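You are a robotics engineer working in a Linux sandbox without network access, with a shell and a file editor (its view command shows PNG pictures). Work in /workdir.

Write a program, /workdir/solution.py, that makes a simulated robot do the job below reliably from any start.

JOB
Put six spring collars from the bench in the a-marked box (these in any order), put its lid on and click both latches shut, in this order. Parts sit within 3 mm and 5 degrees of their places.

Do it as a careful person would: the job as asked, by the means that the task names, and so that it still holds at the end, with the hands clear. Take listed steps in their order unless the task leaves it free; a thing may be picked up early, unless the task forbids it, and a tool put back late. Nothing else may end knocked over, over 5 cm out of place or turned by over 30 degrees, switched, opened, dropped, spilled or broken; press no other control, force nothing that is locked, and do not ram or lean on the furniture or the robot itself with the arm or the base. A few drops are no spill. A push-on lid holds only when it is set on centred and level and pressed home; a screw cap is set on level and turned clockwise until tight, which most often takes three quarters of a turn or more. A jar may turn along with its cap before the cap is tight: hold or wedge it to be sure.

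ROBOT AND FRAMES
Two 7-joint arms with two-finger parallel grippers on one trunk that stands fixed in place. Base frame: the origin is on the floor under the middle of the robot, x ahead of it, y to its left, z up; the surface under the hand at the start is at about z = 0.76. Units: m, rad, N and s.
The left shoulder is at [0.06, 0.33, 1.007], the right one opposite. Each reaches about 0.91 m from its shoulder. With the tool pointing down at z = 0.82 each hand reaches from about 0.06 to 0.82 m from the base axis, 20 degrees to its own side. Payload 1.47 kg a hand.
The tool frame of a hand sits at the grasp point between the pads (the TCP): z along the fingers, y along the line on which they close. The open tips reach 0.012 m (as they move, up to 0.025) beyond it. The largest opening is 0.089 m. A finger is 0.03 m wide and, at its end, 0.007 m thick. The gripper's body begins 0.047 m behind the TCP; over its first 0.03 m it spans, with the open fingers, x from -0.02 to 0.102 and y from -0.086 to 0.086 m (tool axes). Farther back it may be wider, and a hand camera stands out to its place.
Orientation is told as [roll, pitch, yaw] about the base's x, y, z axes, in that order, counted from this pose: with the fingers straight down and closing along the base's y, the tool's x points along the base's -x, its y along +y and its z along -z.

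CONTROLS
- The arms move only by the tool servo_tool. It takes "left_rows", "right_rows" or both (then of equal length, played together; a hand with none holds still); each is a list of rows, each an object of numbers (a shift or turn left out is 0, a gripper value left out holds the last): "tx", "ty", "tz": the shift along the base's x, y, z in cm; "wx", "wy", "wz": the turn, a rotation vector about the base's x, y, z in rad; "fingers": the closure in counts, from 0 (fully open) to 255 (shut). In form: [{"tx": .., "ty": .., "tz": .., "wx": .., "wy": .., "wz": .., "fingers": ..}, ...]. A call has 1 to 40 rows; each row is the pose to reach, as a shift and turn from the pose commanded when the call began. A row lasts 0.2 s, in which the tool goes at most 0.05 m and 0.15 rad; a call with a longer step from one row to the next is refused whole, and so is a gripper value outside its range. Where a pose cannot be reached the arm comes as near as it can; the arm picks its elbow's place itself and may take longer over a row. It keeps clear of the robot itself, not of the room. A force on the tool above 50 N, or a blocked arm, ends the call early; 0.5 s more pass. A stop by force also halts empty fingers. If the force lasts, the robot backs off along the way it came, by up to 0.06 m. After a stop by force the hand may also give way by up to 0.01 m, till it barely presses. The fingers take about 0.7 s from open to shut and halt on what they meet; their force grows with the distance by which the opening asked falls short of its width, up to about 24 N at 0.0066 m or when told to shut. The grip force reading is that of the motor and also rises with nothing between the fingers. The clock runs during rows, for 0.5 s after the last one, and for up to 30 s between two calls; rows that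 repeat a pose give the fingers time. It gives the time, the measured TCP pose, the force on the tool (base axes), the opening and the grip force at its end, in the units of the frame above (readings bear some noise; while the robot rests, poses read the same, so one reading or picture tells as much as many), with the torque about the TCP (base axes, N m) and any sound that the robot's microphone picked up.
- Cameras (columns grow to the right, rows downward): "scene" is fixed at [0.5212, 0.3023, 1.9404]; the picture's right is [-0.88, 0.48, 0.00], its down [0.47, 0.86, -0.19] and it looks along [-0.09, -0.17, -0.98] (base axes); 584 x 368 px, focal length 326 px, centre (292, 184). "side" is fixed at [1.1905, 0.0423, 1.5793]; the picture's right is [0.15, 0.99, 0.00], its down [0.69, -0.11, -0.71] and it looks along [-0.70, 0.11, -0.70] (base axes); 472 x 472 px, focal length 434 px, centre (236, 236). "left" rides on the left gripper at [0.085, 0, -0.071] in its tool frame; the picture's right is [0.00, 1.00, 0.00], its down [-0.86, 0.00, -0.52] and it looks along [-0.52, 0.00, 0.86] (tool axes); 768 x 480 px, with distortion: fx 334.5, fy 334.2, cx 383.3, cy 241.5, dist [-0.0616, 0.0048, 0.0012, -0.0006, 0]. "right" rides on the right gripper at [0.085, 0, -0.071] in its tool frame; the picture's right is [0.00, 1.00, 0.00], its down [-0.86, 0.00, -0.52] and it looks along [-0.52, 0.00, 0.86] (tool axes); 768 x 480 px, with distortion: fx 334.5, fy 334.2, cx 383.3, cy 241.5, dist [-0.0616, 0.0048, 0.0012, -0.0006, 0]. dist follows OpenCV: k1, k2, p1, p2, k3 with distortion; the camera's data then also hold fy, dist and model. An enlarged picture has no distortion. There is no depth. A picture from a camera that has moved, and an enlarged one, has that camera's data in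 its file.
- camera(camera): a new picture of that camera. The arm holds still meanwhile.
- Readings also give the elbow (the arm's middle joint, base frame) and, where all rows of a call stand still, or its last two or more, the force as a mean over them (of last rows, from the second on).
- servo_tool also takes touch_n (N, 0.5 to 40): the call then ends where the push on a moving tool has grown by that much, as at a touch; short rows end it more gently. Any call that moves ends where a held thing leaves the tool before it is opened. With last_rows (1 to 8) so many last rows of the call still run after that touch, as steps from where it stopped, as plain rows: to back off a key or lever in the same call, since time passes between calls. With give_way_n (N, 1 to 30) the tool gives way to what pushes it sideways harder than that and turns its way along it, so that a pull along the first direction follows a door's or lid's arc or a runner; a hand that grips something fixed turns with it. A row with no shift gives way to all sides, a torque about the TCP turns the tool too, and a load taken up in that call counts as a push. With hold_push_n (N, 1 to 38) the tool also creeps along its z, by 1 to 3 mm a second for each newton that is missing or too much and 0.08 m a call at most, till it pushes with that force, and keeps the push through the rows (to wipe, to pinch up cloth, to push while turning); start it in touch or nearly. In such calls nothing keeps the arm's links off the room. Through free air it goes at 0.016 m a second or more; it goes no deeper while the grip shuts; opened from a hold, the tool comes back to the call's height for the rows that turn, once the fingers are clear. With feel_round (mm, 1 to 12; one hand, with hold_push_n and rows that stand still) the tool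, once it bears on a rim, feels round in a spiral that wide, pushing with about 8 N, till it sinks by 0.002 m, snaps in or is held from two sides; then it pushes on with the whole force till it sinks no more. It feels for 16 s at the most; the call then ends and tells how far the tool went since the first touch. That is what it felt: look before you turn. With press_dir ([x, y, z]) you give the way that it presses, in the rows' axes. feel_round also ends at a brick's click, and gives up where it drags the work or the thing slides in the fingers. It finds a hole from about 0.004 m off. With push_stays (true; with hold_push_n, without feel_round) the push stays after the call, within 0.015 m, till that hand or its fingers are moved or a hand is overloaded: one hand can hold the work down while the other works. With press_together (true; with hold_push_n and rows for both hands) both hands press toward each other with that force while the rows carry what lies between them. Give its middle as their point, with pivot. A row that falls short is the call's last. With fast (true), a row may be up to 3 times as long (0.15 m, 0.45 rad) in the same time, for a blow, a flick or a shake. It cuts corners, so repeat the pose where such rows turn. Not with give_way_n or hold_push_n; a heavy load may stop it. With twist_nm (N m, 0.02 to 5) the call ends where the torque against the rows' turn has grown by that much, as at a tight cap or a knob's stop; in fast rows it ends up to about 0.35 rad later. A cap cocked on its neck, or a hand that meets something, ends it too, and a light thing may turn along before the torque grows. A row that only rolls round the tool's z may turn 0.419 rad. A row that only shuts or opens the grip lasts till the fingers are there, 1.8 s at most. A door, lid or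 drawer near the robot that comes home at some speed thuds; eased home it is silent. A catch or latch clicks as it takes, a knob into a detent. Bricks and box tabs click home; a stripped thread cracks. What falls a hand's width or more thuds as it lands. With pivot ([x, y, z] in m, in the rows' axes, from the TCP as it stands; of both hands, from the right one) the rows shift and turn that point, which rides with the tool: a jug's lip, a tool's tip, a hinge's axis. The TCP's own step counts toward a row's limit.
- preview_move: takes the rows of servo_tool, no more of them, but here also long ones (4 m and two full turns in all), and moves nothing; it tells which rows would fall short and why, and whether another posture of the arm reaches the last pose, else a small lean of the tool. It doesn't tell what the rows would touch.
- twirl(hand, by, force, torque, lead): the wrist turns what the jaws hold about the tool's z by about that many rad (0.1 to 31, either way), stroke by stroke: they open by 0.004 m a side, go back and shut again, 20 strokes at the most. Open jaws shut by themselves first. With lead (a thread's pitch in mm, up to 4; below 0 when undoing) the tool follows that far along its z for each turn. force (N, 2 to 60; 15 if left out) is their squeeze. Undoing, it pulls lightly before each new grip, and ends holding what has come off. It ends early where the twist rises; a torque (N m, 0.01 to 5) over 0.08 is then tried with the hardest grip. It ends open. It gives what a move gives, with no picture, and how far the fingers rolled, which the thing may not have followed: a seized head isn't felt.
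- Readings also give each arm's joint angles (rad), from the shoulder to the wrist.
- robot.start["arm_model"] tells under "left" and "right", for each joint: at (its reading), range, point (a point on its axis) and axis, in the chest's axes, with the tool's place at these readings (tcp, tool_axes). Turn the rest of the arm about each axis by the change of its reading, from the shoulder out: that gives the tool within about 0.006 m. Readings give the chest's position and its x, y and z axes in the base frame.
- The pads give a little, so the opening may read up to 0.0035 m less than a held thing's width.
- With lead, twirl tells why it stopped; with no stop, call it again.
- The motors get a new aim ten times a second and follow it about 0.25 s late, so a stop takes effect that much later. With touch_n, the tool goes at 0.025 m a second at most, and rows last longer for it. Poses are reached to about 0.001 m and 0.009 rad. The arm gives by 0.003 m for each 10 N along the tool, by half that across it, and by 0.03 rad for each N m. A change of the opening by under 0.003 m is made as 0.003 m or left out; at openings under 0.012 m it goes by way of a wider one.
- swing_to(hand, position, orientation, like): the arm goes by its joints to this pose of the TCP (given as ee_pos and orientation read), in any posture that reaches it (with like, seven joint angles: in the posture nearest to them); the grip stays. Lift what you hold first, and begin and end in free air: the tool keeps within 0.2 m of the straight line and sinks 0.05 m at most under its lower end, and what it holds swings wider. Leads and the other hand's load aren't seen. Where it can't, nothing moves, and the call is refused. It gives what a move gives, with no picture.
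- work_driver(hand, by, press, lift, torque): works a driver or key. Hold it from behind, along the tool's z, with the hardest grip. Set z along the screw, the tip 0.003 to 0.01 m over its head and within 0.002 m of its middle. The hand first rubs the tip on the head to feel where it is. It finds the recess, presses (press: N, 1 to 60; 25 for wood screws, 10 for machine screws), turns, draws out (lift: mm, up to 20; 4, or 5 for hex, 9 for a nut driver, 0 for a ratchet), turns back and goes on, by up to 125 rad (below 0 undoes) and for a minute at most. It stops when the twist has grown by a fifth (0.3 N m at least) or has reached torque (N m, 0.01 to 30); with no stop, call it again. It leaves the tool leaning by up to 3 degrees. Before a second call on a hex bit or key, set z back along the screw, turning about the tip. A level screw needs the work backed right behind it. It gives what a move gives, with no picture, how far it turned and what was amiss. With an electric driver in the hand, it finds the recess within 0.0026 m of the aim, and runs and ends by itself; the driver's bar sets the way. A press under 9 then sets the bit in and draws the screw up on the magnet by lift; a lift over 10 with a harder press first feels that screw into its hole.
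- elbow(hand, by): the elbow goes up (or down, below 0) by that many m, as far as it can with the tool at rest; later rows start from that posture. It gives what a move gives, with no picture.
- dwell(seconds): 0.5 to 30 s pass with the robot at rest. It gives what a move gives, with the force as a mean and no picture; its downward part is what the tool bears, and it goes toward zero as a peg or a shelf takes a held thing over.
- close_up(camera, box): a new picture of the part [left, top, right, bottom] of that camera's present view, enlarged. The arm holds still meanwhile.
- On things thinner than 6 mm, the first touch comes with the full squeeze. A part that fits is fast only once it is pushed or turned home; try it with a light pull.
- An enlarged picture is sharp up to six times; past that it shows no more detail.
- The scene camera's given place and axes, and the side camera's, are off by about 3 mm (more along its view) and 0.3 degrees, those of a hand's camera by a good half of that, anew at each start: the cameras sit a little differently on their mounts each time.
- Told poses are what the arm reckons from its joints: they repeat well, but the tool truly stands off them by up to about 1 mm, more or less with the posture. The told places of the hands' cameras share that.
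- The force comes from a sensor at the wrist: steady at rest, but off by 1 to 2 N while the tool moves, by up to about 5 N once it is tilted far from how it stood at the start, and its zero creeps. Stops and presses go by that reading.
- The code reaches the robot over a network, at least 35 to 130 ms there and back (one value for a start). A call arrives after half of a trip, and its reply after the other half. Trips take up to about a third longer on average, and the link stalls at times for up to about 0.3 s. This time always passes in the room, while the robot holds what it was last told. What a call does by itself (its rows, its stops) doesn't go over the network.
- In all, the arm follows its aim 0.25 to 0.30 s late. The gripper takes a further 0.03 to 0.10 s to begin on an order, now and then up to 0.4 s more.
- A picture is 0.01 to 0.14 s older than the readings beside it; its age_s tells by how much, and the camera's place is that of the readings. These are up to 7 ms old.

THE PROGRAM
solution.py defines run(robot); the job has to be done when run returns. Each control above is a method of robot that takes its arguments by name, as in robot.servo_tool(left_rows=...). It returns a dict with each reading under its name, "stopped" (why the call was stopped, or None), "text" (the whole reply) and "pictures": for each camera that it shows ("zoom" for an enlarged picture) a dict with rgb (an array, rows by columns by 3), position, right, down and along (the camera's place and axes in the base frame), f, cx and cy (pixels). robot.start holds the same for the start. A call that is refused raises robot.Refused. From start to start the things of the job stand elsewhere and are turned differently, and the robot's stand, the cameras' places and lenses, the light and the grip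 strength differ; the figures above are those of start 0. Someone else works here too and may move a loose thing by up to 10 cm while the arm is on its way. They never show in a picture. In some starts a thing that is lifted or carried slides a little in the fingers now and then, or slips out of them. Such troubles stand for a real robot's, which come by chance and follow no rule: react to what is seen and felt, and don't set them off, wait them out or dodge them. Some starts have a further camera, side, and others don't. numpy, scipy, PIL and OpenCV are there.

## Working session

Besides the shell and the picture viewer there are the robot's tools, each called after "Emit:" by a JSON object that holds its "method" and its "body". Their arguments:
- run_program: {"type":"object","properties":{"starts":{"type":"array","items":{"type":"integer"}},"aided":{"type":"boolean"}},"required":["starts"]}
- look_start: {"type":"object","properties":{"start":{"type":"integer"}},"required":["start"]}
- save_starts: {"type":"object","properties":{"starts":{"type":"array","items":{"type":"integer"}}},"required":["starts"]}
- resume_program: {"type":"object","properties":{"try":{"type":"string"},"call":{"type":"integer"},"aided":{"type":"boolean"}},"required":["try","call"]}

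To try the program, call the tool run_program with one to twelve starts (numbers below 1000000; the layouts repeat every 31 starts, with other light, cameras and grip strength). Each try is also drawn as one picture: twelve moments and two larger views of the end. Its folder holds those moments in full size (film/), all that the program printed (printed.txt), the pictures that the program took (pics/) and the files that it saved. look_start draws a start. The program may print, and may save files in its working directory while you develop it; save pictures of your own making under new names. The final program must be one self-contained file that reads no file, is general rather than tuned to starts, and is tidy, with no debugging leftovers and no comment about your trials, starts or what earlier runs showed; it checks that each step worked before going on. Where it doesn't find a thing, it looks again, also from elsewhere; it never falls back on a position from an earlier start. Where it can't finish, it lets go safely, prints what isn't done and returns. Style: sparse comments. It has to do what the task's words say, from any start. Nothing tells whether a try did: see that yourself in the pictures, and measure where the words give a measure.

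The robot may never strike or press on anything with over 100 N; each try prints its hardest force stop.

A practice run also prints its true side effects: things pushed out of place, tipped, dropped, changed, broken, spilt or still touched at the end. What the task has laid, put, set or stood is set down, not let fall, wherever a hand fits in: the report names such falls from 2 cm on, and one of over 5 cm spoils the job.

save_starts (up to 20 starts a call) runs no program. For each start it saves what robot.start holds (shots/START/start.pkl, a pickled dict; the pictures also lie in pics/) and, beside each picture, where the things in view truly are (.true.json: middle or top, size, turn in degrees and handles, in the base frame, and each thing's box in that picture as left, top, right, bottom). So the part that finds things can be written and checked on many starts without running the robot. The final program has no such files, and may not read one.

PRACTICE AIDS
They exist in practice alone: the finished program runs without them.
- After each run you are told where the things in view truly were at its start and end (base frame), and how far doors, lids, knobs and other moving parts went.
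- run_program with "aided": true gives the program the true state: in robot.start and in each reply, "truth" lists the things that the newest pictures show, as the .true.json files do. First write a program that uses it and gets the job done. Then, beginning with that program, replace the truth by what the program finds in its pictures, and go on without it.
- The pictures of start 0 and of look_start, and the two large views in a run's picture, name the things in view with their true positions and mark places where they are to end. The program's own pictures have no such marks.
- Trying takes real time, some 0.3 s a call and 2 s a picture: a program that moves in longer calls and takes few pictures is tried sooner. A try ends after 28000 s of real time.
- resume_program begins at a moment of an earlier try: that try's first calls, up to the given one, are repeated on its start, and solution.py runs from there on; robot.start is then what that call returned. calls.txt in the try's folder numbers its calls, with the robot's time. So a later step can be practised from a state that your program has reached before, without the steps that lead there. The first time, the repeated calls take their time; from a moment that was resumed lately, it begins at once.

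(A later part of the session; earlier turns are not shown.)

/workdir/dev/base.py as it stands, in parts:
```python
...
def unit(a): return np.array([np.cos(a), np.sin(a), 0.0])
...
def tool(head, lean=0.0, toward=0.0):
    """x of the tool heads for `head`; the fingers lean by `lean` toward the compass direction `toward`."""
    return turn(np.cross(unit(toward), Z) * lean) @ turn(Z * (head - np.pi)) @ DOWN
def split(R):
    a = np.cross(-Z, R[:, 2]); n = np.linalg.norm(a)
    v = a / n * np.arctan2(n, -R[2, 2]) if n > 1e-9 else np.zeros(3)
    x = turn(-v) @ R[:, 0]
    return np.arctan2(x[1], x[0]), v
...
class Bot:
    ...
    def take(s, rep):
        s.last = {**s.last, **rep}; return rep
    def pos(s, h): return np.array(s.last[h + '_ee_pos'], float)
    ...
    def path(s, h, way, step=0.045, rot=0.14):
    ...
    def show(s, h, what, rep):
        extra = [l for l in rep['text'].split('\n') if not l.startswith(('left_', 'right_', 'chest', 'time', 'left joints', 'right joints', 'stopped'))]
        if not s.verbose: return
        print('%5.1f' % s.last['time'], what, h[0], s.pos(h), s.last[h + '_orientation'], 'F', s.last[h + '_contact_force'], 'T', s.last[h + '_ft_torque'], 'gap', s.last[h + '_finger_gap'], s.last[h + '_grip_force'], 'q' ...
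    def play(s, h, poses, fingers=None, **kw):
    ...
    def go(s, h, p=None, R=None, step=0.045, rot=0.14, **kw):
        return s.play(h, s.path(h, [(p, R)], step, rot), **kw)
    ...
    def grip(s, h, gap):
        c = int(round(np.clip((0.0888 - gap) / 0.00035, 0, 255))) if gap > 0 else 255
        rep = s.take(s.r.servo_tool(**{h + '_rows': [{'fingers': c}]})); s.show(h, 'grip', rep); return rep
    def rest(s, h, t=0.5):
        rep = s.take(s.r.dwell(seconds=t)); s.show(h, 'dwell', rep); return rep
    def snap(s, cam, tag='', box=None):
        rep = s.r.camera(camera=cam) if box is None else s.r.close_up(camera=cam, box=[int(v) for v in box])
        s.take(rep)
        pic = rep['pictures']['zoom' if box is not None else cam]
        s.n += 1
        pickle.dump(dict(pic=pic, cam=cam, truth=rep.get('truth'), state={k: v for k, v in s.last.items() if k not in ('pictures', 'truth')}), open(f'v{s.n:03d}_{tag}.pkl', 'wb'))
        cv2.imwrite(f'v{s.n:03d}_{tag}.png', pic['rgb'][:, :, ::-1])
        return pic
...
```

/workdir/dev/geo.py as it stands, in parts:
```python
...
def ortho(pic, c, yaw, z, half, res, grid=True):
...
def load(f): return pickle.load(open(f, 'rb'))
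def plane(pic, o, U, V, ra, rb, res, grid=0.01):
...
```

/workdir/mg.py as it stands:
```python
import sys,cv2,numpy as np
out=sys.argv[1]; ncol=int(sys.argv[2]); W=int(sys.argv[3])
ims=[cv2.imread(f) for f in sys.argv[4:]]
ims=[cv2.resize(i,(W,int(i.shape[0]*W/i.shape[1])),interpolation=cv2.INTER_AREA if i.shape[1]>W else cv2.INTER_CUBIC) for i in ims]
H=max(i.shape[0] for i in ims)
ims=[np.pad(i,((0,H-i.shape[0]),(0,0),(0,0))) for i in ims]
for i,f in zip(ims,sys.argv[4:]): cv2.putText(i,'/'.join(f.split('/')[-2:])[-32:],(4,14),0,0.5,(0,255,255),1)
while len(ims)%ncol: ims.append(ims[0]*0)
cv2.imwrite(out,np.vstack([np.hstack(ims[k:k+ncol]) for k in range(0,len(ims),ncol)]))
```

View /tmp/m1.png

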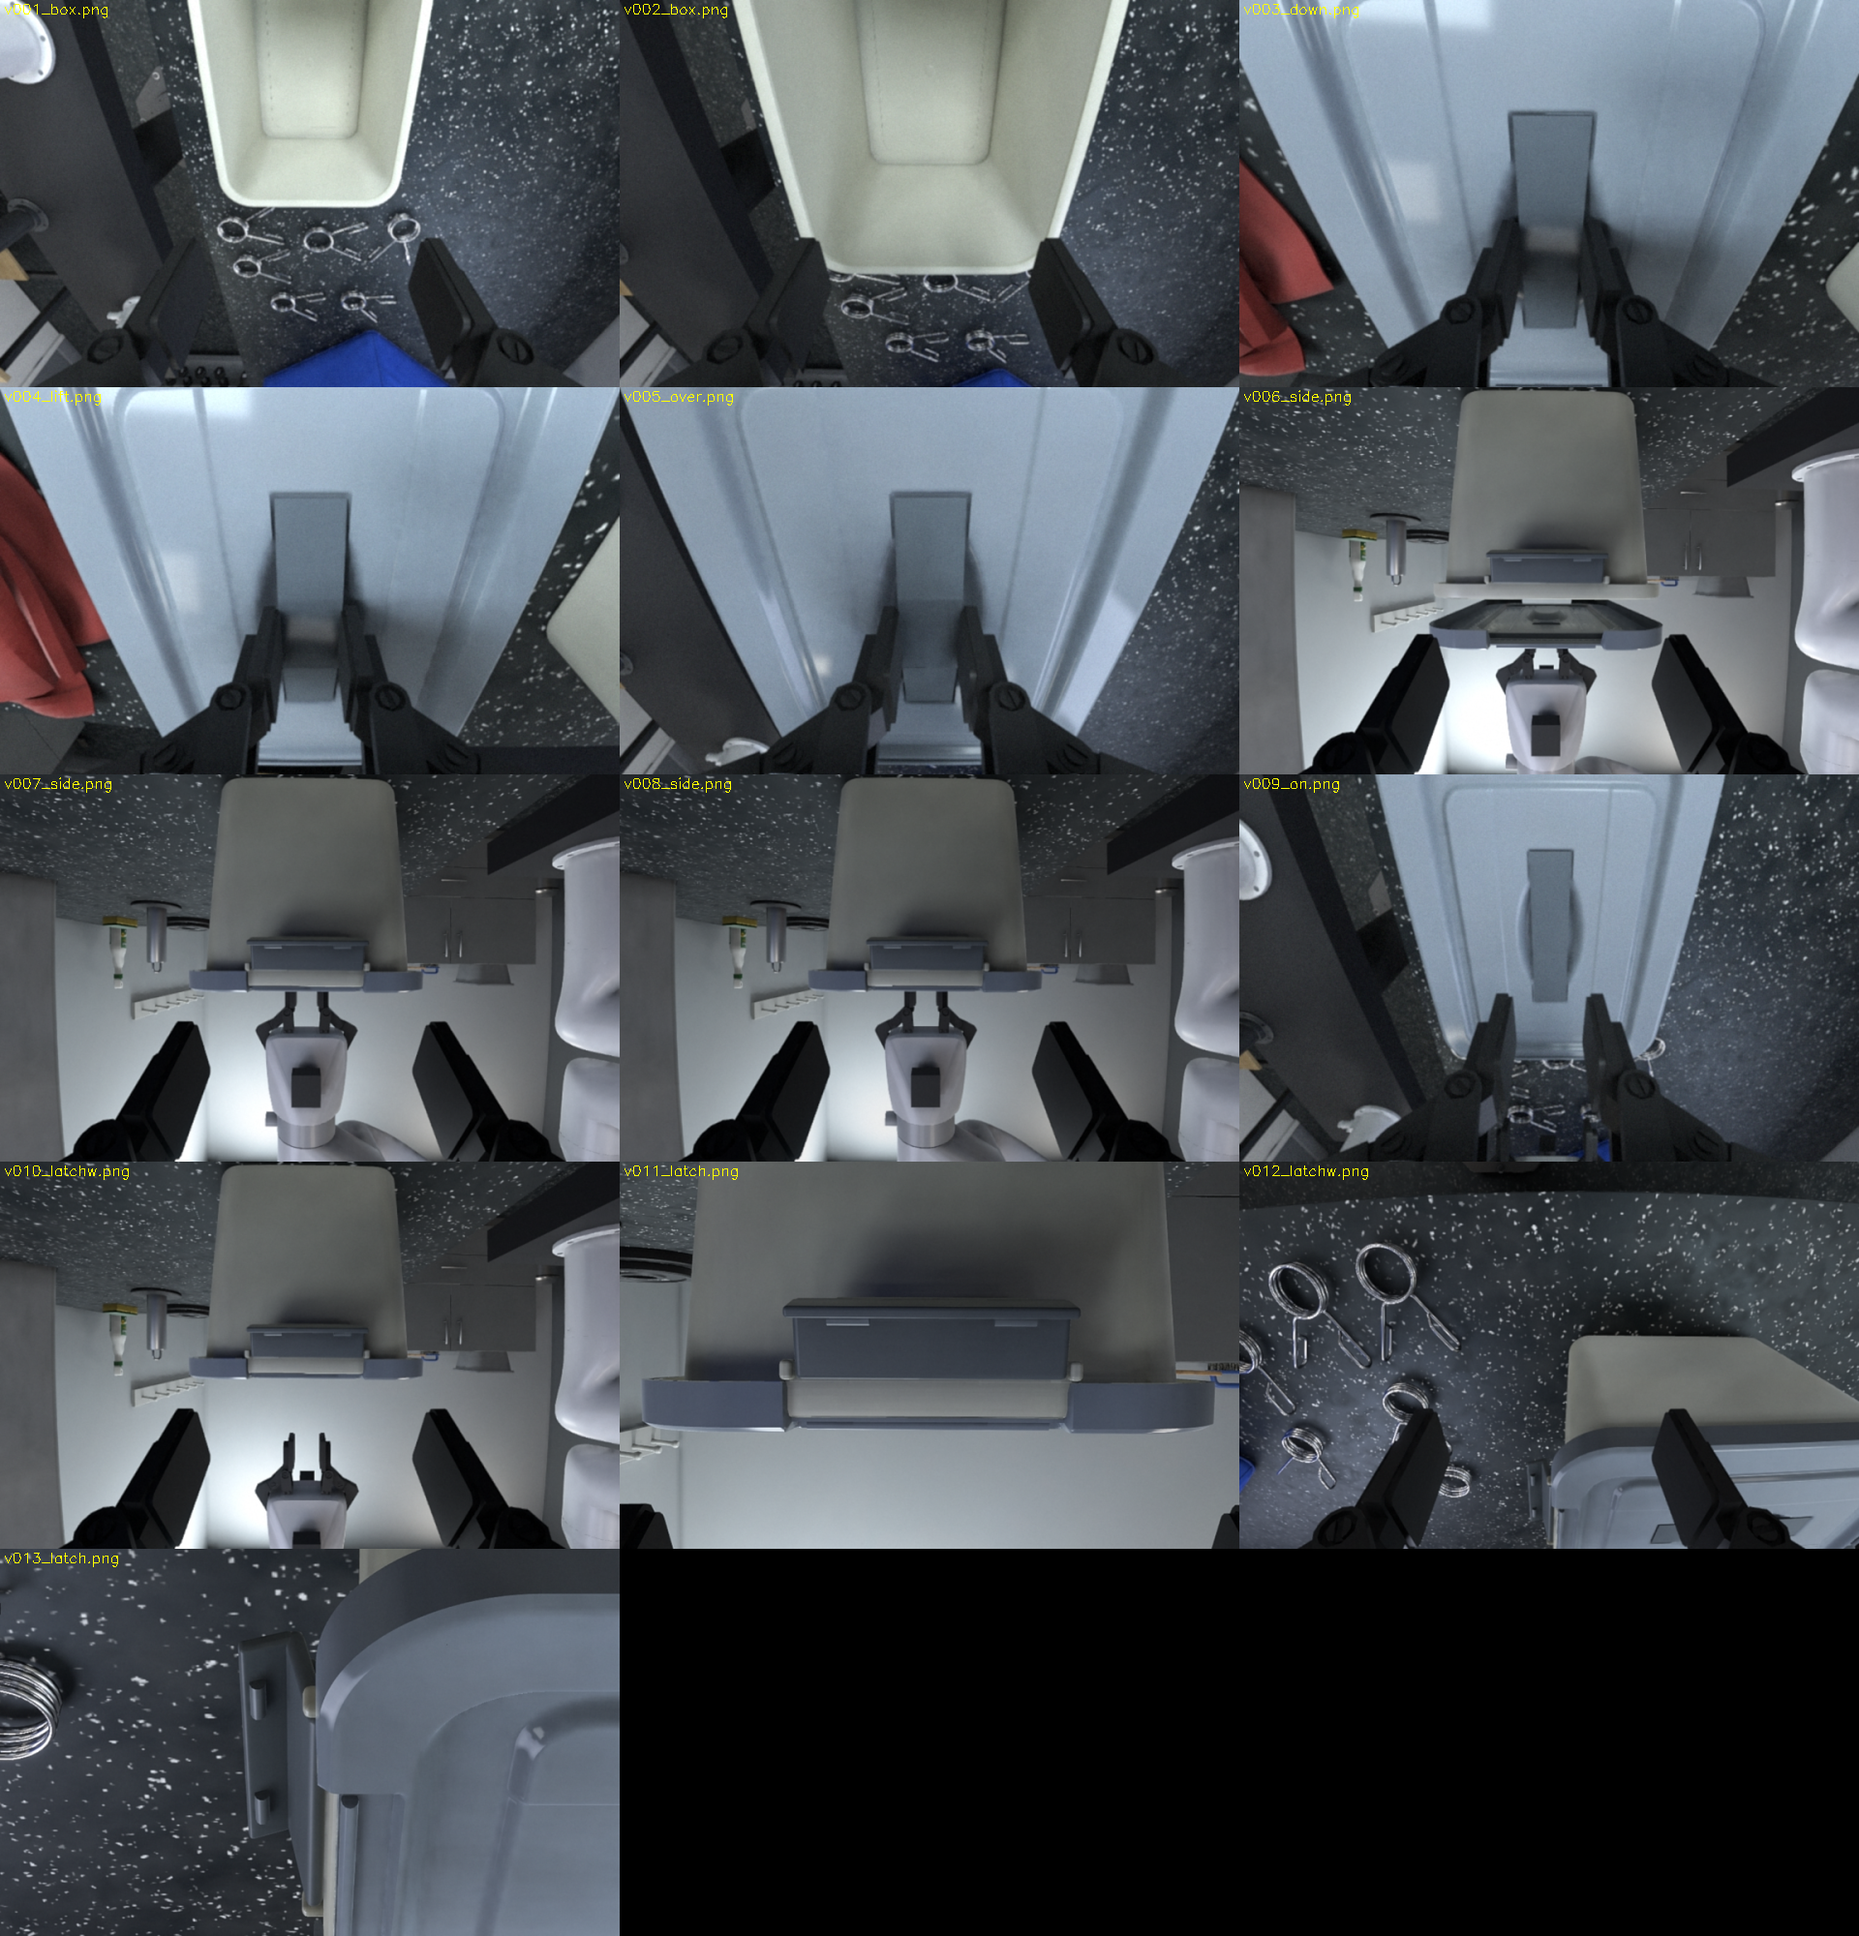

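```bash
cd /workdir; ls runs dev; python3 -c "
import sys; sys.path.insert(0,'dev')
from geo import *
d='runs/006_start8/'
a=np.radians(89); u=np.array([np.cos(a),np.sin(a),0]); v=np.array([-u[1],u[0],0])
B=np.array([.518,.28,0])
p=load(d+'v013_latch.pkl')['pic']; print(p['position'])
i1=plane(p,B+0.043*v+[0,0,.922]-0.138*u,-u,[0,0,1],(-.04,.04),(-.04,.04),.00011,0.005)
p=load(d+'v011_latch.pkl')['pic']; print(p['position'])
i2=plane(p,B+[0,0,.922]-0.14*u,v,[0,0,1],(-.06,.06),(-.04,.04),.00011,0.005)
cv2.imwrite('/tmp/m1.png',np.hstack([i1,i2]))
p=load(d+'v001_box.pkl')['pic']
i1=ortho(p,B,a,.937,(.16,.12),.0004); i2=ortho(p,B,a,.763,(.16,.12),.0004)
cv2.imwrite('/tmp/m2.png',np.hstack([i1,i2]))
"
```

```text
dev:
base.py
ex1.py
ex2.py
ex3.py
ex4.py
geo.py

runs:
003_start6
004_start8
005_start8
006_start8
[0.3009 0.1424 1.0419]
[ 0.5119 -0.0646  0.9214]
```

View /tmp/m1.png

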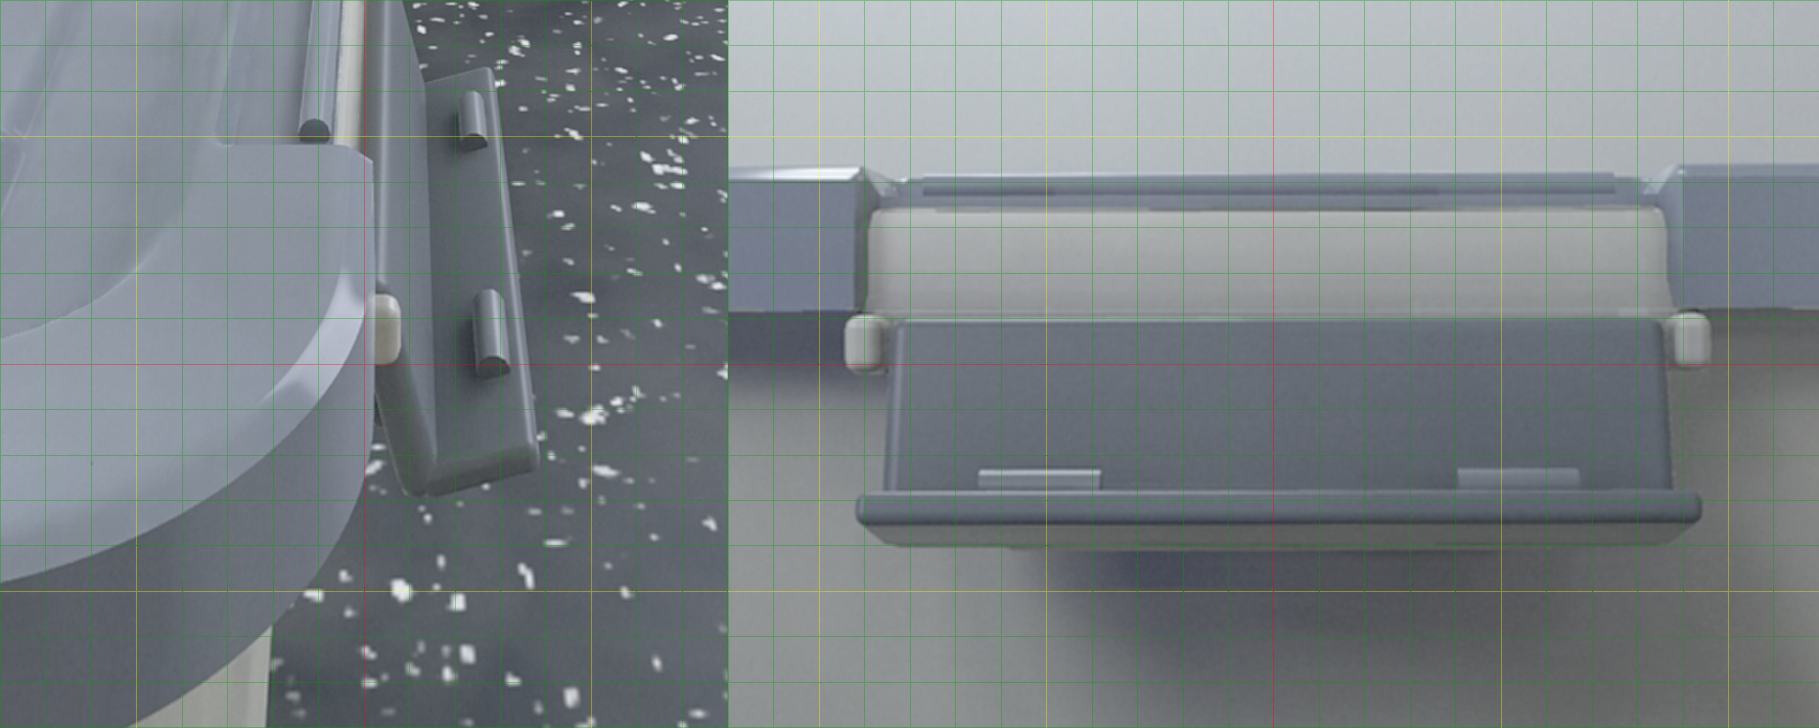

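View /tmp/m2.png

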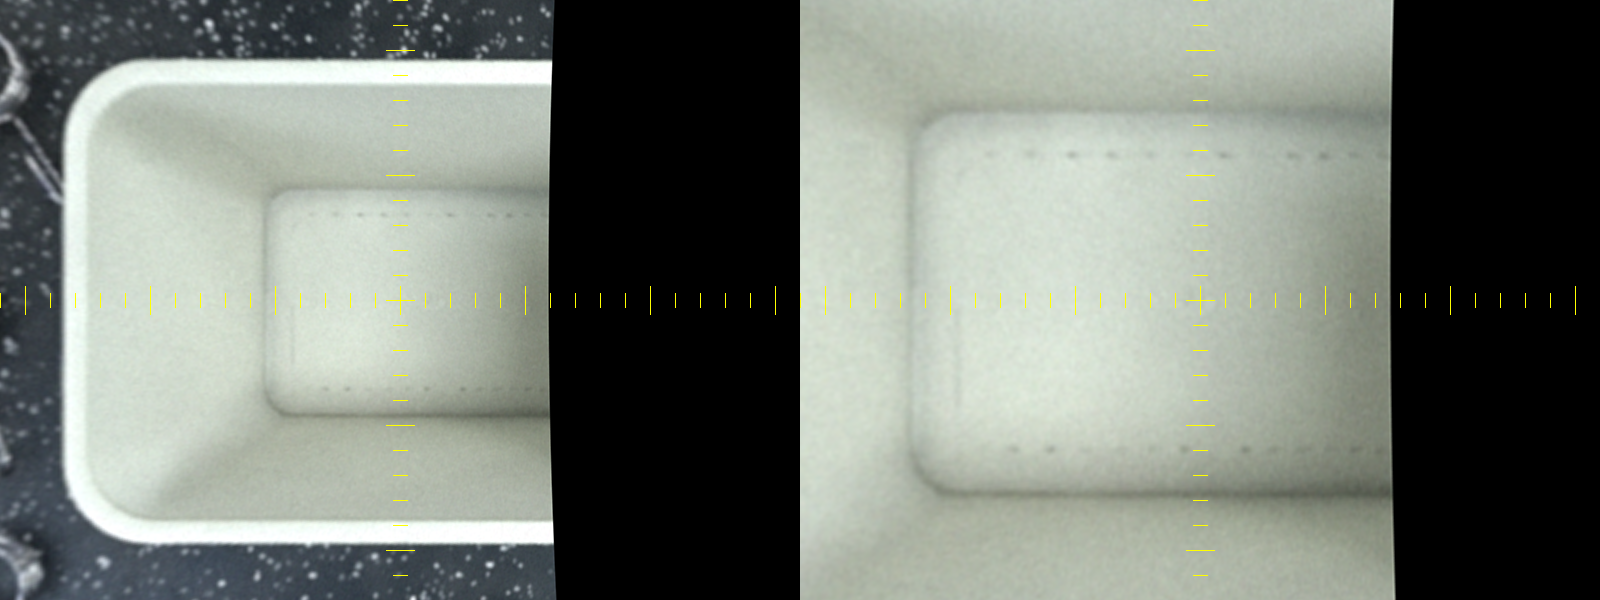

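```bash
cd /workdir; tail -14 runs/006_start8/calls.txt; cat >> dev/base.py <<'E'

def latches(rep):
    return [(x['name'][-11:], x['now']) for x in rep.get('truth', []) if 'latch' in x['name']] + [(x['name'][-3:], x['centre'], x['yaw'], x['tilt']) for x in rep.get('truth', []) if x['name'] in ('A-marked box', 'A-marked box lid') and 'centre' in x]
E
cat > dev/ex5.py <<'E'
def run(robot):
    b = Bot(robot); L = 'left'; Rr = 'right'
    by = np.radians(89); B = np.array([0.518, 0.28, 0]); n = -unit(by)
    P = B + 0.138 * n + Z * 0.922
    R = tool(by, np.radians(60), by)
    def at(r, z):
        return P + r * n + z * Z - (0.0245 * R[:, 2] + 0.015 * R[:, 0])
    b.go(Rr, P + 0.12 * n + 0.08 * Z, R)
    b.grip(Rr, 0.0)
    b.go(Rr, at(0.05, -0.035), R)
    b.go(Rr, at(0.004, -0.035), R, step=0.01)
    b.snap(Rr, 'under'); print(latches(b.last))
    for z in (-0.025, -0.018, -0.01, -0.004):
        b.go(Rr, at(0.006, z), R, step=0.003)
        print(z, latches(b.last))
    b.snap(Rr, 'mid'); print(latches(b.last))
    b.go(Rr, at(0.006, -0.03), R, step=0.01)
    b.rest(Rr, 2)
    b.snap(Rr, 'left'); print(latches(b.last))
    for r, z in ((0.006, -0.004), (0.008, 0.004), (0.01, 0.01), (0.009, 0.014)):
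        b.go(Rr, at(r, z), R, step=0.003)
        print(r, z, latches(b.last))
    b.snap(Rr, 'up'); print(latches(b.last))
    for r in (0.007, 0.005, 0.004, 0.003, 0.002, 0.001, 0.0, -0.002):
        b.go(Rr, at(r, 0.017), R, step=0.002)
        print(r, latches(b.last))
    b.go(Rr, at(0.03, 0.017), R, step=0.01)
    b.snap(Rr, 'end'); print(latches(b.last))
E
cat dev/base.py dev/ex5.py > solution.py
```

```text
33 54.9 s servo_tool
34 55.0 s camera
35 56.9 s servo_tool
36 57.0 s camera
37 58.9 s servo_tool
38 60.2 s servo_tool
39 60.3 s camera
40 60.4 s camera
41 60.6 s close_up
42 62.3 s servo_tool
43 66.5 s servo_tool
44 70.5 s servo_tool
45 70.6 s camera
46 70.8 s close_up
```

Emit:
{"method": "resume_program", "body": {"try": "006_start8", "call": 42, "aided": true}}

```text
start 8: the program ran to its end; ended at 97 s after 29 calls; force stops 0; side effects: none; picture: runs/007_start8/film.png
truly, at the start (base frame, m): spring collar middle [0.394, -0.006, 0.771], turned 8.0 degrees; A-marked box top [0.518, 0.28, 0.763], turned 89.0 degrees; spring collar middle [0.481, -0.245, 0.771], turned -12.0 degrees; spring collar middle [0.41, -0.114, 0.771], turned 0.0 degrees; spring collar middle [0.565, -0.041, 0.771], turned -3.0 degrees; spring collar middle [0.702, -0.054, 0.771], turned -99.0 degrees; spring collar middle [0.65, -0.248, 0.771], turned -24.0 degrees; A-marked box middle [0.518, 0.28, 0.848], turned 89.0 degrees; A-marked box lid middle [0.474, 0.563, 0.768], turned 6.0 degrees; collar grip middle [0.39, -0.128, 0.775], turned to -0.0 degrees (shut 0.0, open 40.0); A-marked box front latch middle [0.515, 0.139, 0.911], turned to 165.0 degrees (shut 0.0, open 165.0); collar grip middle [0.377, -0.023, 0.775], turned to -0.0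 degrees (shut 0.0, open 40.0); grey latch tongue middle [0.515, 0.129, 0.904], turned to 0.0 degrees (shut 0.0, open 20.0); collar grip middle [0.459, -0.255, 0.775], turned to -0.0 degrees (shut 0.0, open 40.0); collar grip middle [0.545, -0.054, 0.775], turned to -0.0 degrees (shut 0.0, open 40.0); A-marked box rear latch middle [0.52, 0.42, 0.911], turned to 165.0 degrees (shut 0.0, open 165.0)
truly, at the end (base frame, m): spring collar middle [0.394, -0.006, 0.771], turned 8.0 degrees; spring collar middle [0.481, -0.245, 0.771], turned -12.0 degrees; spring collar middle [0.41, -0.114, 0.771], turned 0.0 degrees; spring collar middle [0.565, -0.041, 0.771], turned -3.0 degrees; spring collar middle [0.702, -0.054, 0.771], turned -99.0 degrees; spring collar middle [0.65, -0.248, 0.771], turned -24.0 degrees; A-marked box middle [0.517, 0.287, 0.848], turned 89.0 degrees; A-marked box lid middle [0.517, 0.288, 0.933], turned 89.0 degrees; A-marked box front latch middle [0.513, 0.145, 0.933], turned to 13.5 degrees (shut 0.0, open 165.0); grey latch tongue middle [0.513, 0.15, 0.944], turned to 0.3 degrees (shut 0.0, open 20.0); A-marked box lid handle middle [0.517, 0.288, 0.937], slid to -0.0 (shut 0.0, open 0.022); grey strap end middle [0.516, 0.247, 0.937], turned to 0.0 degrees (shut 0.0, open 33.0); grey strap end middle [0.518, 0.328, 0.937], turned to 0.0 degrees (shut 0.0, open 33.0); A-marked box rear latch middle [0.52, 0.427, 0.911], turned to 165.0 degrees (shut 0.0, open 165.0); grey latch tongue middle [0.521, 0.437, 0.904], turned to 0.0 degrees (shut 0.0, open 20.0); collar grip middle [0.545, -0.054, 0.775], turned to -0.0 degrees (shut 0.0, open 40.0)
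truly, parts that move: collar grip turns from 0 (shut) to 40 (open) degrees: -0 at the start, -0 to -0 on the way, -0 at the end; A-marked box front latch turns from 0 (shut) to 165 (open) degrees: 165 at the start, 13.2 to 165 on the way, 13.5 at the end; collar grip turns from 0 (shut) to 40 (open) degrees: -0 at the start, -0 to -0 on the way, -0 at the end; grey latch tongue turns from 0 (shut) to 20 (open) degrees: 0 at the start, -0.9 to 0 on the way, 0 at the end; collar grip turns from 0 (shut) to 40 (open) degrees: -0 at the start, -0 to -0 on the way, -0 at the end; collar grip turns from 0 (shut) to 40 (open) degrees: -0 at the start, -0 to -0 on the way, -0 at the end; A-marked box rear latch turns from 0 (shut) to 165 (open) degrees: 165 at the start, 165 to 165 on the way, 165 at the end; grey latch tongue turns from 0 (shut) to 20 (open) degrees: 0 at the start, 0 to 0 on the way, 0 at the end
ch tongue', 0.4), (' rear latch', 165.0), ('atch tongue', 0.0), ('box', [0.518, 0.28, 0.85], 89.0, 1), ('lid', [0.518, 0.282, 0.935], 89.0, 1)]
 91.2 go r [0.5145 0.1085 0.9382] [0.003, 1.045, -1.586] F [0.2, -2.2, -0.3] T [0.02, 0.04, 0.06] gap 0.0 22.0 q [ 0.58  0.35 -0.01  1.95  1.49  0.81 -2.1 ]  
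0.004 [('front latch', 13.4), ('atch tongue', 0.4), (' rear latch', 165.0), ('atch tongue', 0.0), ('box', [0.517, 0.281, 0.85], 89.0, 1), ('lid', [0.518, 0.283, 0.935], 89.0, 1)]
 92.1 go r [0.5149 0.1106 0.9389] [0.003, 1.045, -1.586] F [0.9, -2.3, 0.2] T [0.0, 0.05, 0.07] gap 0.0 21.9 q [ 0.58  0.35 -0.01  1.94  1.49  0.81 -2.1 ]  
0.003 [('front latch', 13.3), ('atch tongue', 0.5), (' rear latch', 165.0), ('atch tongue', 0.0), ('box', [0.518, 0.282, 0.85], 89.0, 1), ('lid', [0.518, 0.285, 0.935], 89.0, 1)]
 93.0 go r [0.5152 0.1116 0.9378] [0.003, 1.045, -1.586] F [0.2, -1.9, -0.2] T [-0.01, 0.04, 0.06] gap 0.0 22.2 q [ 0.58  0.35 -0.    1.94  1.49  0.8  -2.1 ]  
0.002 [('front latch', 13.2), ('atch tongue', 0.6), (' rear latch', 165.0), ('atch tongue', 0.0), ('box', [0.518, 0.284, 0.85], 89.0, 1), ('lid', [0.518, 0.286, 0.935], 89.0, 1)]
 93.8 go r [0.5152 0.113  0.9391] [0.002, 1.052, -1.588] F [0.7, -1.2, -0.9] T [-0.01, 0.04, 0.08] gap 0.0 21.5 q [ 0.58  0.35 -0.    1.94  1.5   0.81 -2.1 ]  
0.001 [('front latch', 13.3), ('atch tongue', 0.7), (' rear latch', 165.0), ('atch tongue', 0.0), ('box', [0.518, 0.284, 0.85], 89.0, 1), ('lid', [0.518, 0.287, 0.935], 89.0, 1)]
 94.7 go r [0.5155 0.1125 0.9381] [0.004, 1.044, -1.588] F [0.2, -2.4, 0.4] T [-0.03, 0.03, 0.04] gap 0.0 22.6 q [ 0.58  0.36 -0.    1.94  1.49  0.8  -2.1 ]  
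0.0 [('front latch', 13.2), ('atch tongue', 0.6), (' rear latch', 165.0), ('atch tongue', 0.0), ('box', [0.518, 0.284, 0.85], 89.0, 1), ('lid', [0.518, 0.287, 0.935], 89.0, 1)]
 95.7 go r [0.5145 0.1157 0.9381] [0.0, 1.052, -1.583] F [0.5, -0.8, -0.5] T [-0.08, 0.03, 0.03] gap 0.0 22.3 q [ 0.58  0.36 -0.    1.93  1.5   0.81 -2.1 ]  
-0.002 [('front latch', 13.2), ('atch tongue', 0.7), (' rear latch', 165.0), ('atch tongue', 0.0), ('box', [0.517, 0.288, 0.85], 89.0, 1), ('lid', [0.518, 0.29, 0.935], 89.0, 1)]
 97.2 go r [0.5145 0.0837 0.9382] [0.002, 1.042, -1.59] F [0.1, 0.3, 0.0] T [-0.03, 0.03, 0.02] gap 0.0 22.9 q [ 0.54  0.31 -0.02  2.    1.48  0.84 -2.12]  
[('front latch', 13.5), ('atch tongue', 0.3), (' rear latch', 165.0), ('atch tongue', 0.0), ('box', [0.517, 0.287, 0.848], 89.0, 0), ('lid', [0.517, 0.288, 0.933], 89.0, 0)]
```

```bash
cd /workdir; D=$(ls -d runs/* | tail -1); echo $D; cat $D/printed.txt | sed 's/ q \[[^]]*\]//' | cut -c1-240; cd $D;  python3 ../../mg.py /tmp/m1.png 3 600 v0*.png
```

```text
runs/007_start8
 66.5 go r [0.5139 0.0256 1.0098] [-0.712, 0.672, -2.527] F [0.3, 0.1, -0.1] T [0.0, 0.04, 0.04] gap 0.0888 0.1  
 68.2 go r [0.5138 0.0219 1.0026] [0.0, 1.044, -1.588] F [0.3, 0.1, 0.0] T [-0.02, 0.04, 0.06] gap 0.0888 0.0  
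 69.6 grip r [0.5135 0.0219 1.0023] [-0.002, 1.044, -1.592] F [0.0, 0.2, 0.0] T [-0.01, 0.02, 0.01] gap 0.0 22.2  
 70.9 go r [0.5141 0.0636 0.8864] [0.002, 1.045, -1.588] F [0.3, -0.3, -0.1] T [0.04, 0.03, 0.04] gap 0.0 22.5  
 72.5 go r [0.5144 0.1096 0.8865] [-0.002, 1.046, -1.588] F [0.4, -0.3, 0.4] T [-0.04, 0.04, 0.06] gap 0.0 21.9  
[('atch tongue', 0.0), ('front latch', 165.0), (' rear latch', 165.0), ('box', [0.518, 0.28, 0.848], 89.0, 0), ('lid', [0.518, 0.281, 0.933], 89.0, 0)]
 74.2 go r [0.5155 0.1063 0.8957] [0.0, 1.046, -1.588] F [0.4, -0.7, 0.2] T [-0.03, 0.05, 0.08] gap 0.0 21.8  
-0.025 [('atch tongue', -0.8), ('front latch', 163.8), (' rear latch', 165.0), ('box', [0.518, 0.28, 0.848], 89.0, 0), ('lid', [0.518, 0.281, 0.933], 89.0, 0)]
 75.4 go r [0.5152 0.1078 0.9035] [-0.004, 1.052, -1.592] F [0.3, -1.1, -0.4] T [-0.06, 0.03, 0.03] gap 0.0 21.8  
-0.018 [('atch tongue', -0.9), ('front latch', 157.6), (' rear latch', 165.0), ('box', [0.518, 0.281, 0.851], 89.0, 1), ('lid', [0.518, 0.284, 0.936], 89.0, 1)]
 76.7 go r [0.5153 0.1076 0.911 ] [0.017, 1.045, -1.575] F [0.1, -0.8, 0.0] T [-0.04, 0.04, 0.05] gap 0.0 22.6  
-0.01 [('atch tongue', 0.0), ('front latch', 147.8), (' rear latch', 165.0), ('box', [0.518, 0.283, 0.853], 89.0, 2), ('lid', [0.518, 0.287, 0.938], 89.0, 2)]
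 77.9 go r [0.5143 0.1068 0.9175] [-0.005, 1.051, -1.594] F [0.3, -0.8, -0.8] T [-0.05, 0.04, 0.04] gap 0.0 22.2  
-0.004 [('atch tongue', 0.0), ('front latch', 138.1), (' rear latch', 165.0), ('atch tongue', 0.0), ('box', [0.518, 0.284, 0.855], 89.0, 3), ('lid', [0.518, 0.29, 0.939], 89.0, 3)]
[('atch tongue', 0.0), ('front latch', 138.1), (' rear latch', 165.0), ('atch tongue', 0.0), ('box', [0.518, 0.284, 0.855], 89.0, 3), ('lid', [0.518, 0.29, 0.939], 89.0, 3)]
 79.3 go r [0.5149 0.1079 0.892 ] [-0.002, 1.045, -1.588] F [0.4, -0.2, 0.3] T [-0.04, 0.04, 0.06] gap 0.0 23.0  
 81.9 dwell r [0.5149 0.1075 0.8919] [-0.003, 1.044, -1.59] F [0.2, -0.2, 0.3] T [-0.03, 0.03, 0.04] gap 0.0 22.8  
[('atch tongue', 0.0), ('front latch', 152.1), (' rear latch', 165.0), ('box', [0.518, 0.279, 0.848], 89.0, 0), ('lid', [0.518, 0.281, 0.933], 89.0, 0)]
 84.5 go r [0.5151 0.1067 0.9171] [-0.005, 1.051, -1.592] F [0.3, -0.7, -0.8] T [-0.07, 0.04, 0.05] gap 0.0 22.3  
0.006 -0.004 [('atch tongue', 0.0), ('front latch', 126.6), (' rear latch', 165.0), ('box', [0.518, 0.284, 0.855], 89.0, 3), ('lid', [0.518, 0.29, 0.939], 89.0, 3)]
 85.8 go r [0.515  0.1055 0.9252] [-0.005, 1.051, -1.59] F [0.0, -0.7, -0.6] T [-0.08, 0.03, 0.04] gap 0.0 22.7  
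0.008 0.004 [('atch tongue', 0.0), ('front latch', 112.1), (' rear latch', 165.0), ('atch tongue', 0.0), ('box', [0.518, 0.286, 0.856], 89.0, 4), ('lid', [0.518, 0.293, 0.941], 89.0, 4)]
 87.0 go r [0.5156 0.1031 0.9312] [0.014, 1.042, -1.576] F [0.2, -1.0, -0.9] T [-0.02, 0.01, 0.0] gap 0.0 21.9  
0.01 0.01 [('atch tongue', 0.0), ('front latch', 96.9), (' rear latch', 165.0), ('atch tongue', 0.0), ('box', [0.518, 0.286, 0.856], 89.0, 4), ('lid', [0.518, 0.293, 0.941], 89.0, 4)]
 88.1 go r [0.5139 0.1051 0.9359] [-0.004, 1.049, -1.59] F [0.4, -1.2, -0.9] T [0.03, 0.05, 0.05] gap 0.0 22.4  
0.009 0.014 [('atch tongue', -0.0), ('front latch', 90.0), (' rear latch', 165.0), ('atch tongue', 0.0), ('box', [0.517, 0.287, 0.857], 89.0, 5), ('lid', [0.518, 0.295, 0.942], 89.0, 5)]
[('atch tongue', -0.0), ('front latch', 87.4), (' rear latch', 165.0), ('atch tongue', 0.0), ('box', [0.517, 0.287, 0.857], 89.0, 4), ('lid', [0.518, 0.295, 0.942], 89.0, 4)]
 89.3 go r [0.5156 0.1063 0.9381] [-0.003, 1.047, -1.592] F [0.3, -1.1, -0.7] T [-0.04, 0.04, 0.06] gap 0.0 21.4  
0.007 [('front latch', 13.5), ('atch tongue', 0.3), (' rear latch', 165.0), ('atch tongue', 0.0), ('box', [0.518, 0.28, 0.849], 89.0, 0), ('lid', [0.518, 0.282, 0.934], 89.0, 0)]
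 90.3 go r [0.5155 0.1078 0.9378] [-0.005, 1.049, -1.592] F [0.6, -1.4, -0.4] T [-0.04, 0.03, 0.05] gap 0.0 21.9  
0.005 [('front latch', 13.4), ('atch tongue', 0.4), (' rear latch', 165.0), ('atch tongue', 0.0), ('box', [0.518, 0.28, 0.85], 89.0, 1), ('lid', [0.518, 0.282, 0.935], 89.0, 1)]
 91.2 go r [0.5145 0.1085 0.9382] [0.003, 1.045, -1.586] F [0.2, -2.2, -0.3] T [0.02, 0.04, 0.06] gap 0.0 22.0  
0.004 [('front latch', 13.4), ('atch tongue', 0.4), (' rear latch', 165.0), ('atch tongue', 0.0), ('box', [0.517, 0.281, 0.85], 89.0, 1), ('lid', [0.518, 0.283, 0.935], 89.0, 1)]
 92.1 go r [0.5149 0.1106 0.9389] [0.003, 1.045, -1.586] F [0.9, -2.3, 0.2] T [0.0, 0.05, 0.07] gap 0.0 21.9  
0.003 [('front latch', 13.3), ('atch tongue', 0.5), (' rear latch', 165.0), ('atch tongue', 0.0), ('box', [0.518, 0.282, 0.85], 89.0, 1), ('lid', [0.518, 0.285, 0.935], 89.0, 1)]
 93.0 go r [0.5152 0.1116 0.9378] [0.003, 1.045, -1.586] F [0.2, -1.9, -0.2] T [-0.01, 0.04, 0.06] gap 0.0 22.2  
0.002 [('front latch', 13.2), ('atch tongue', 0.6), (' rear latch', 165.0), ('atch tongue', 0.0), ('box', [0.518, 0.284, 0.85], 89.0, 1), ('lid', [0.518, 0.286, 0.935], 89.0, 1)]
 93.8 go r [0.5152 0.113  0.9391] [0.002, 1.052, -1.588] F [0.7, -1.2, -0.9] T [-0.01, 0.04, 0.08] gap 0.0 21.5  
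0.001 [('front latch', 13.3), ('atch tongue', 0.7), (' rear latch', 165.0), ('atch tongue', 0.0), ('box', [0.518, 0.284, 0.85], 89.0, 1), ('lid', [0.518, 0.287, 0.935], 89.0, 1)]
 94.7 go r [0.5155 0.1125 0.9381] [0.004, 1.044, -1.588] F [0.2, -2.4, 0.4] T [-0.03, 0.03, 0.04] gap 0.0 22.6  
0.0 [('front latch', 13.2), ('atch tongue', 0.6), (' rear latch', 165.0), ('atch tongue', 0.0), ('box', [0.518, 0.284, 0.85], 89.0, 1), ('lid', [0.518, 0.287, 0.935], 89.0, 1)]
 95.7 go r [0.5145 0.1157 0.9381] [0.0, 1.052, -1.583] F [0.5, -0.8, -0.5] T [-0.08, 0.03, 0.03] gap 0.0 22.3  
-0.002 [('front latch', 13.2), ('atch tongue', 0.7), (' rear latch', 165.0), ('atch tongue', 0.0), ('box', [0.517, 0.288, 0.85], 89.0, 1), ('lid', [0.518, 0.29, 0.935], 89.0, 1)]
 97.2 go r [0.5145 0.0837 0.9382] [0.002, 1.042, -1.59] F [0.1, 0.3, 0.0] T [-0.03, 0.03, 0.02] gap 0.0 22.9  
[('front latch', 13.5), ('atch tongue', 0.3), (' rear latch', 165.0), ('atch tongue', 0.0), ('box', [0.517, 0.287, 0.848], 89.0, 0), ('lid', [0.517, 0.288, 0.933], 89.0, 0)]
```

View /tmp/m1.png

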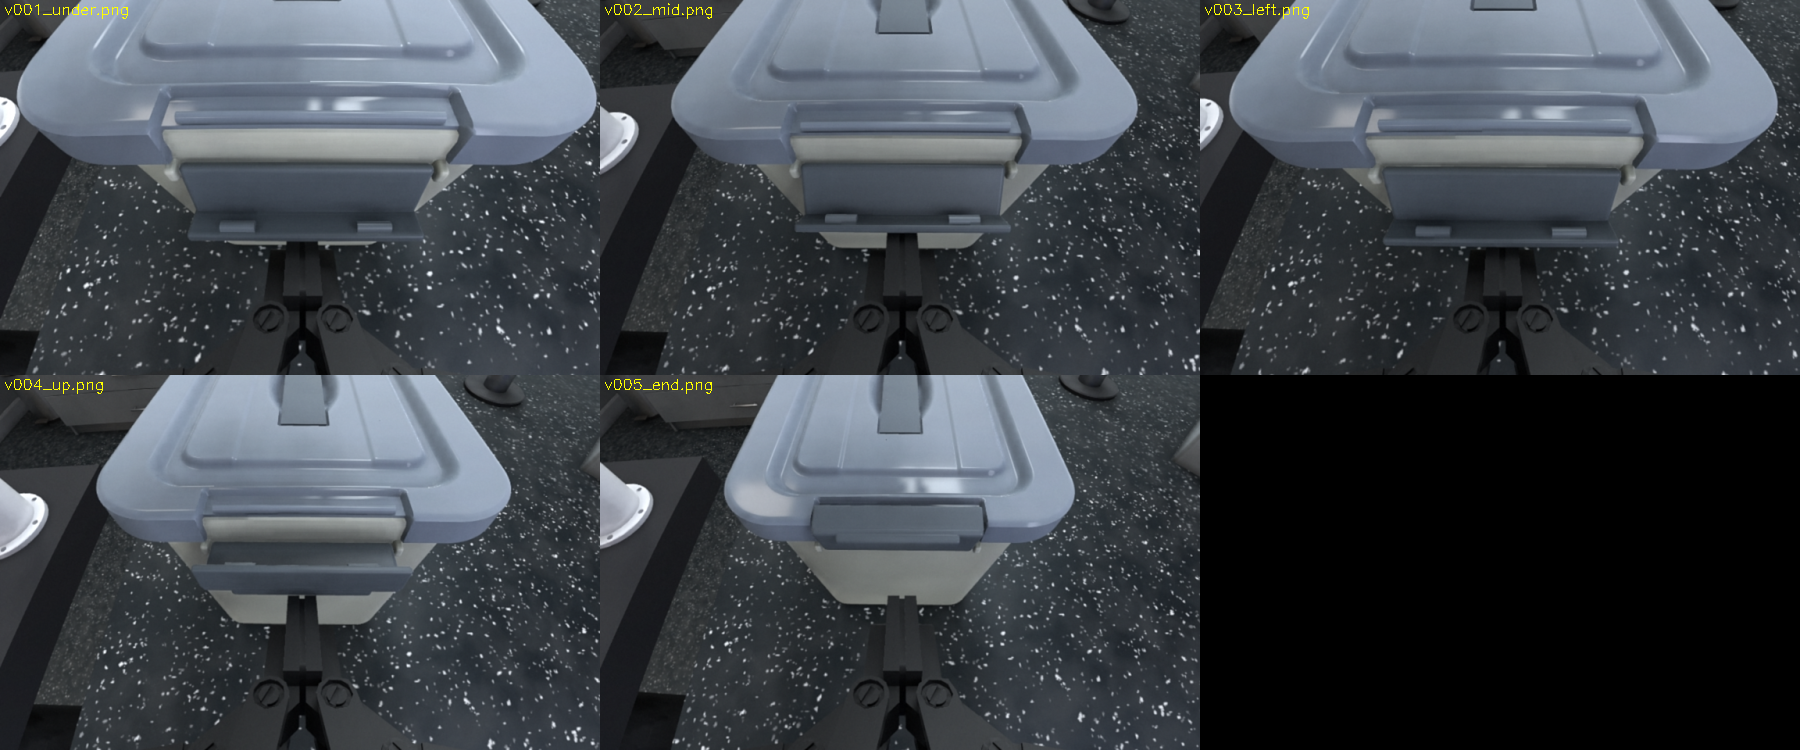

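```bash
cd /workdir; tail -3 runs/007_start8/calls.txt; python3 - <<'E'
s=open('dev/base.py').read()
s=s[:s.index("def latches")]+'''def latches(rep):
    T = rep.get('truth', [])
    return ' '.join(['%s=%s' % (x['name'].split()[-2][0] + x['name'].split()[-1][0], x['now']) for x in T if 'latch' in x['name']] + ['%s %s %s/%s' % (x['name'][-3:], x['centre'], x['yaw'], x['tilt']) for x in T if x['name'] in ('A-marked box', 'A-marked box lid') and 'centre' in x])
'''
s=s.replace("""print('%5.1f' % s.last['time'], what, h[0], s.pos(h), s.last[h + '_orientation'], 'F', s.last[h + '_contact_force'], 'T', s.last[h + '_ft_torque'], 'gap', s.last[h + '_finger_gap'], s.last[h + '_grip_force'], 'q', np.round(s.last[h + '_joint angles'], 2), (rep['stopped'] or '')[:75], extra or '')""",
"""print('%5.1f' % s.last['time'], what, h[0], s.pos(h), 'F', s.last[h + '_contact_force'], 'gap', s.last[h + '_finger_gap'], (rep['stopped'] or '')[:75], extra or '', latches(s.last) if s.verbose > 1 else '')""")
open('dev/base.py','w').write(s)
E
cat > dev/ex6.py <<'E'
def run(robot):
    b = Bot(robot); L = 'left'; Rr = 'right'; b.verbose = 2
    by = np.radians(89); B = np.array([0.517, 0.287, 0]); n = -unit(by)
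    P = B + 0.138 * n + Z * 0.922
    R = tool(by, np.radians(60), by)
    def at(r, z):
        return P + r * n + z * Z - (0.0245 * R[:, 2] + 0.015 * R[:, 0])
    b.grip(L, 0.0)
    b.go(L, B + Z * 0.975 - 0.04 * n, None)
    b.by(L, [0, 0, -0.03], step=0.002, touch_n=3)
    b.take(robot.servo_tool(left_rows=[{}] * 8, hold_push_n=30, push_stays=True)); b.show(L, 'push', b.last)
    b.go(Rr, at(0.012, 0.018), R, step=0.01)
    b.snap(Rr, 'pre')
    for k in range(14):
        b.by(Rr, -n * 0.0015)
        if 'click' in b.last['text']: print(b.last['text']); break
    b.by(Rr, n * 0.03)
    b.snap(Rr, 'end'); print(latches(b.last))
    b.by(L, [0, 0, 0.1])
    b.go(Rr, at(0.03, 0.12), R)
    b.snap(Rr, 'end'); print(latches(b.last))
E
cat dev/base.py dev/ex6.py > solution.py
```

```text
69 95.7 s servo_tool
70 97.2 s servo_tool
71 97.3 s camera
```

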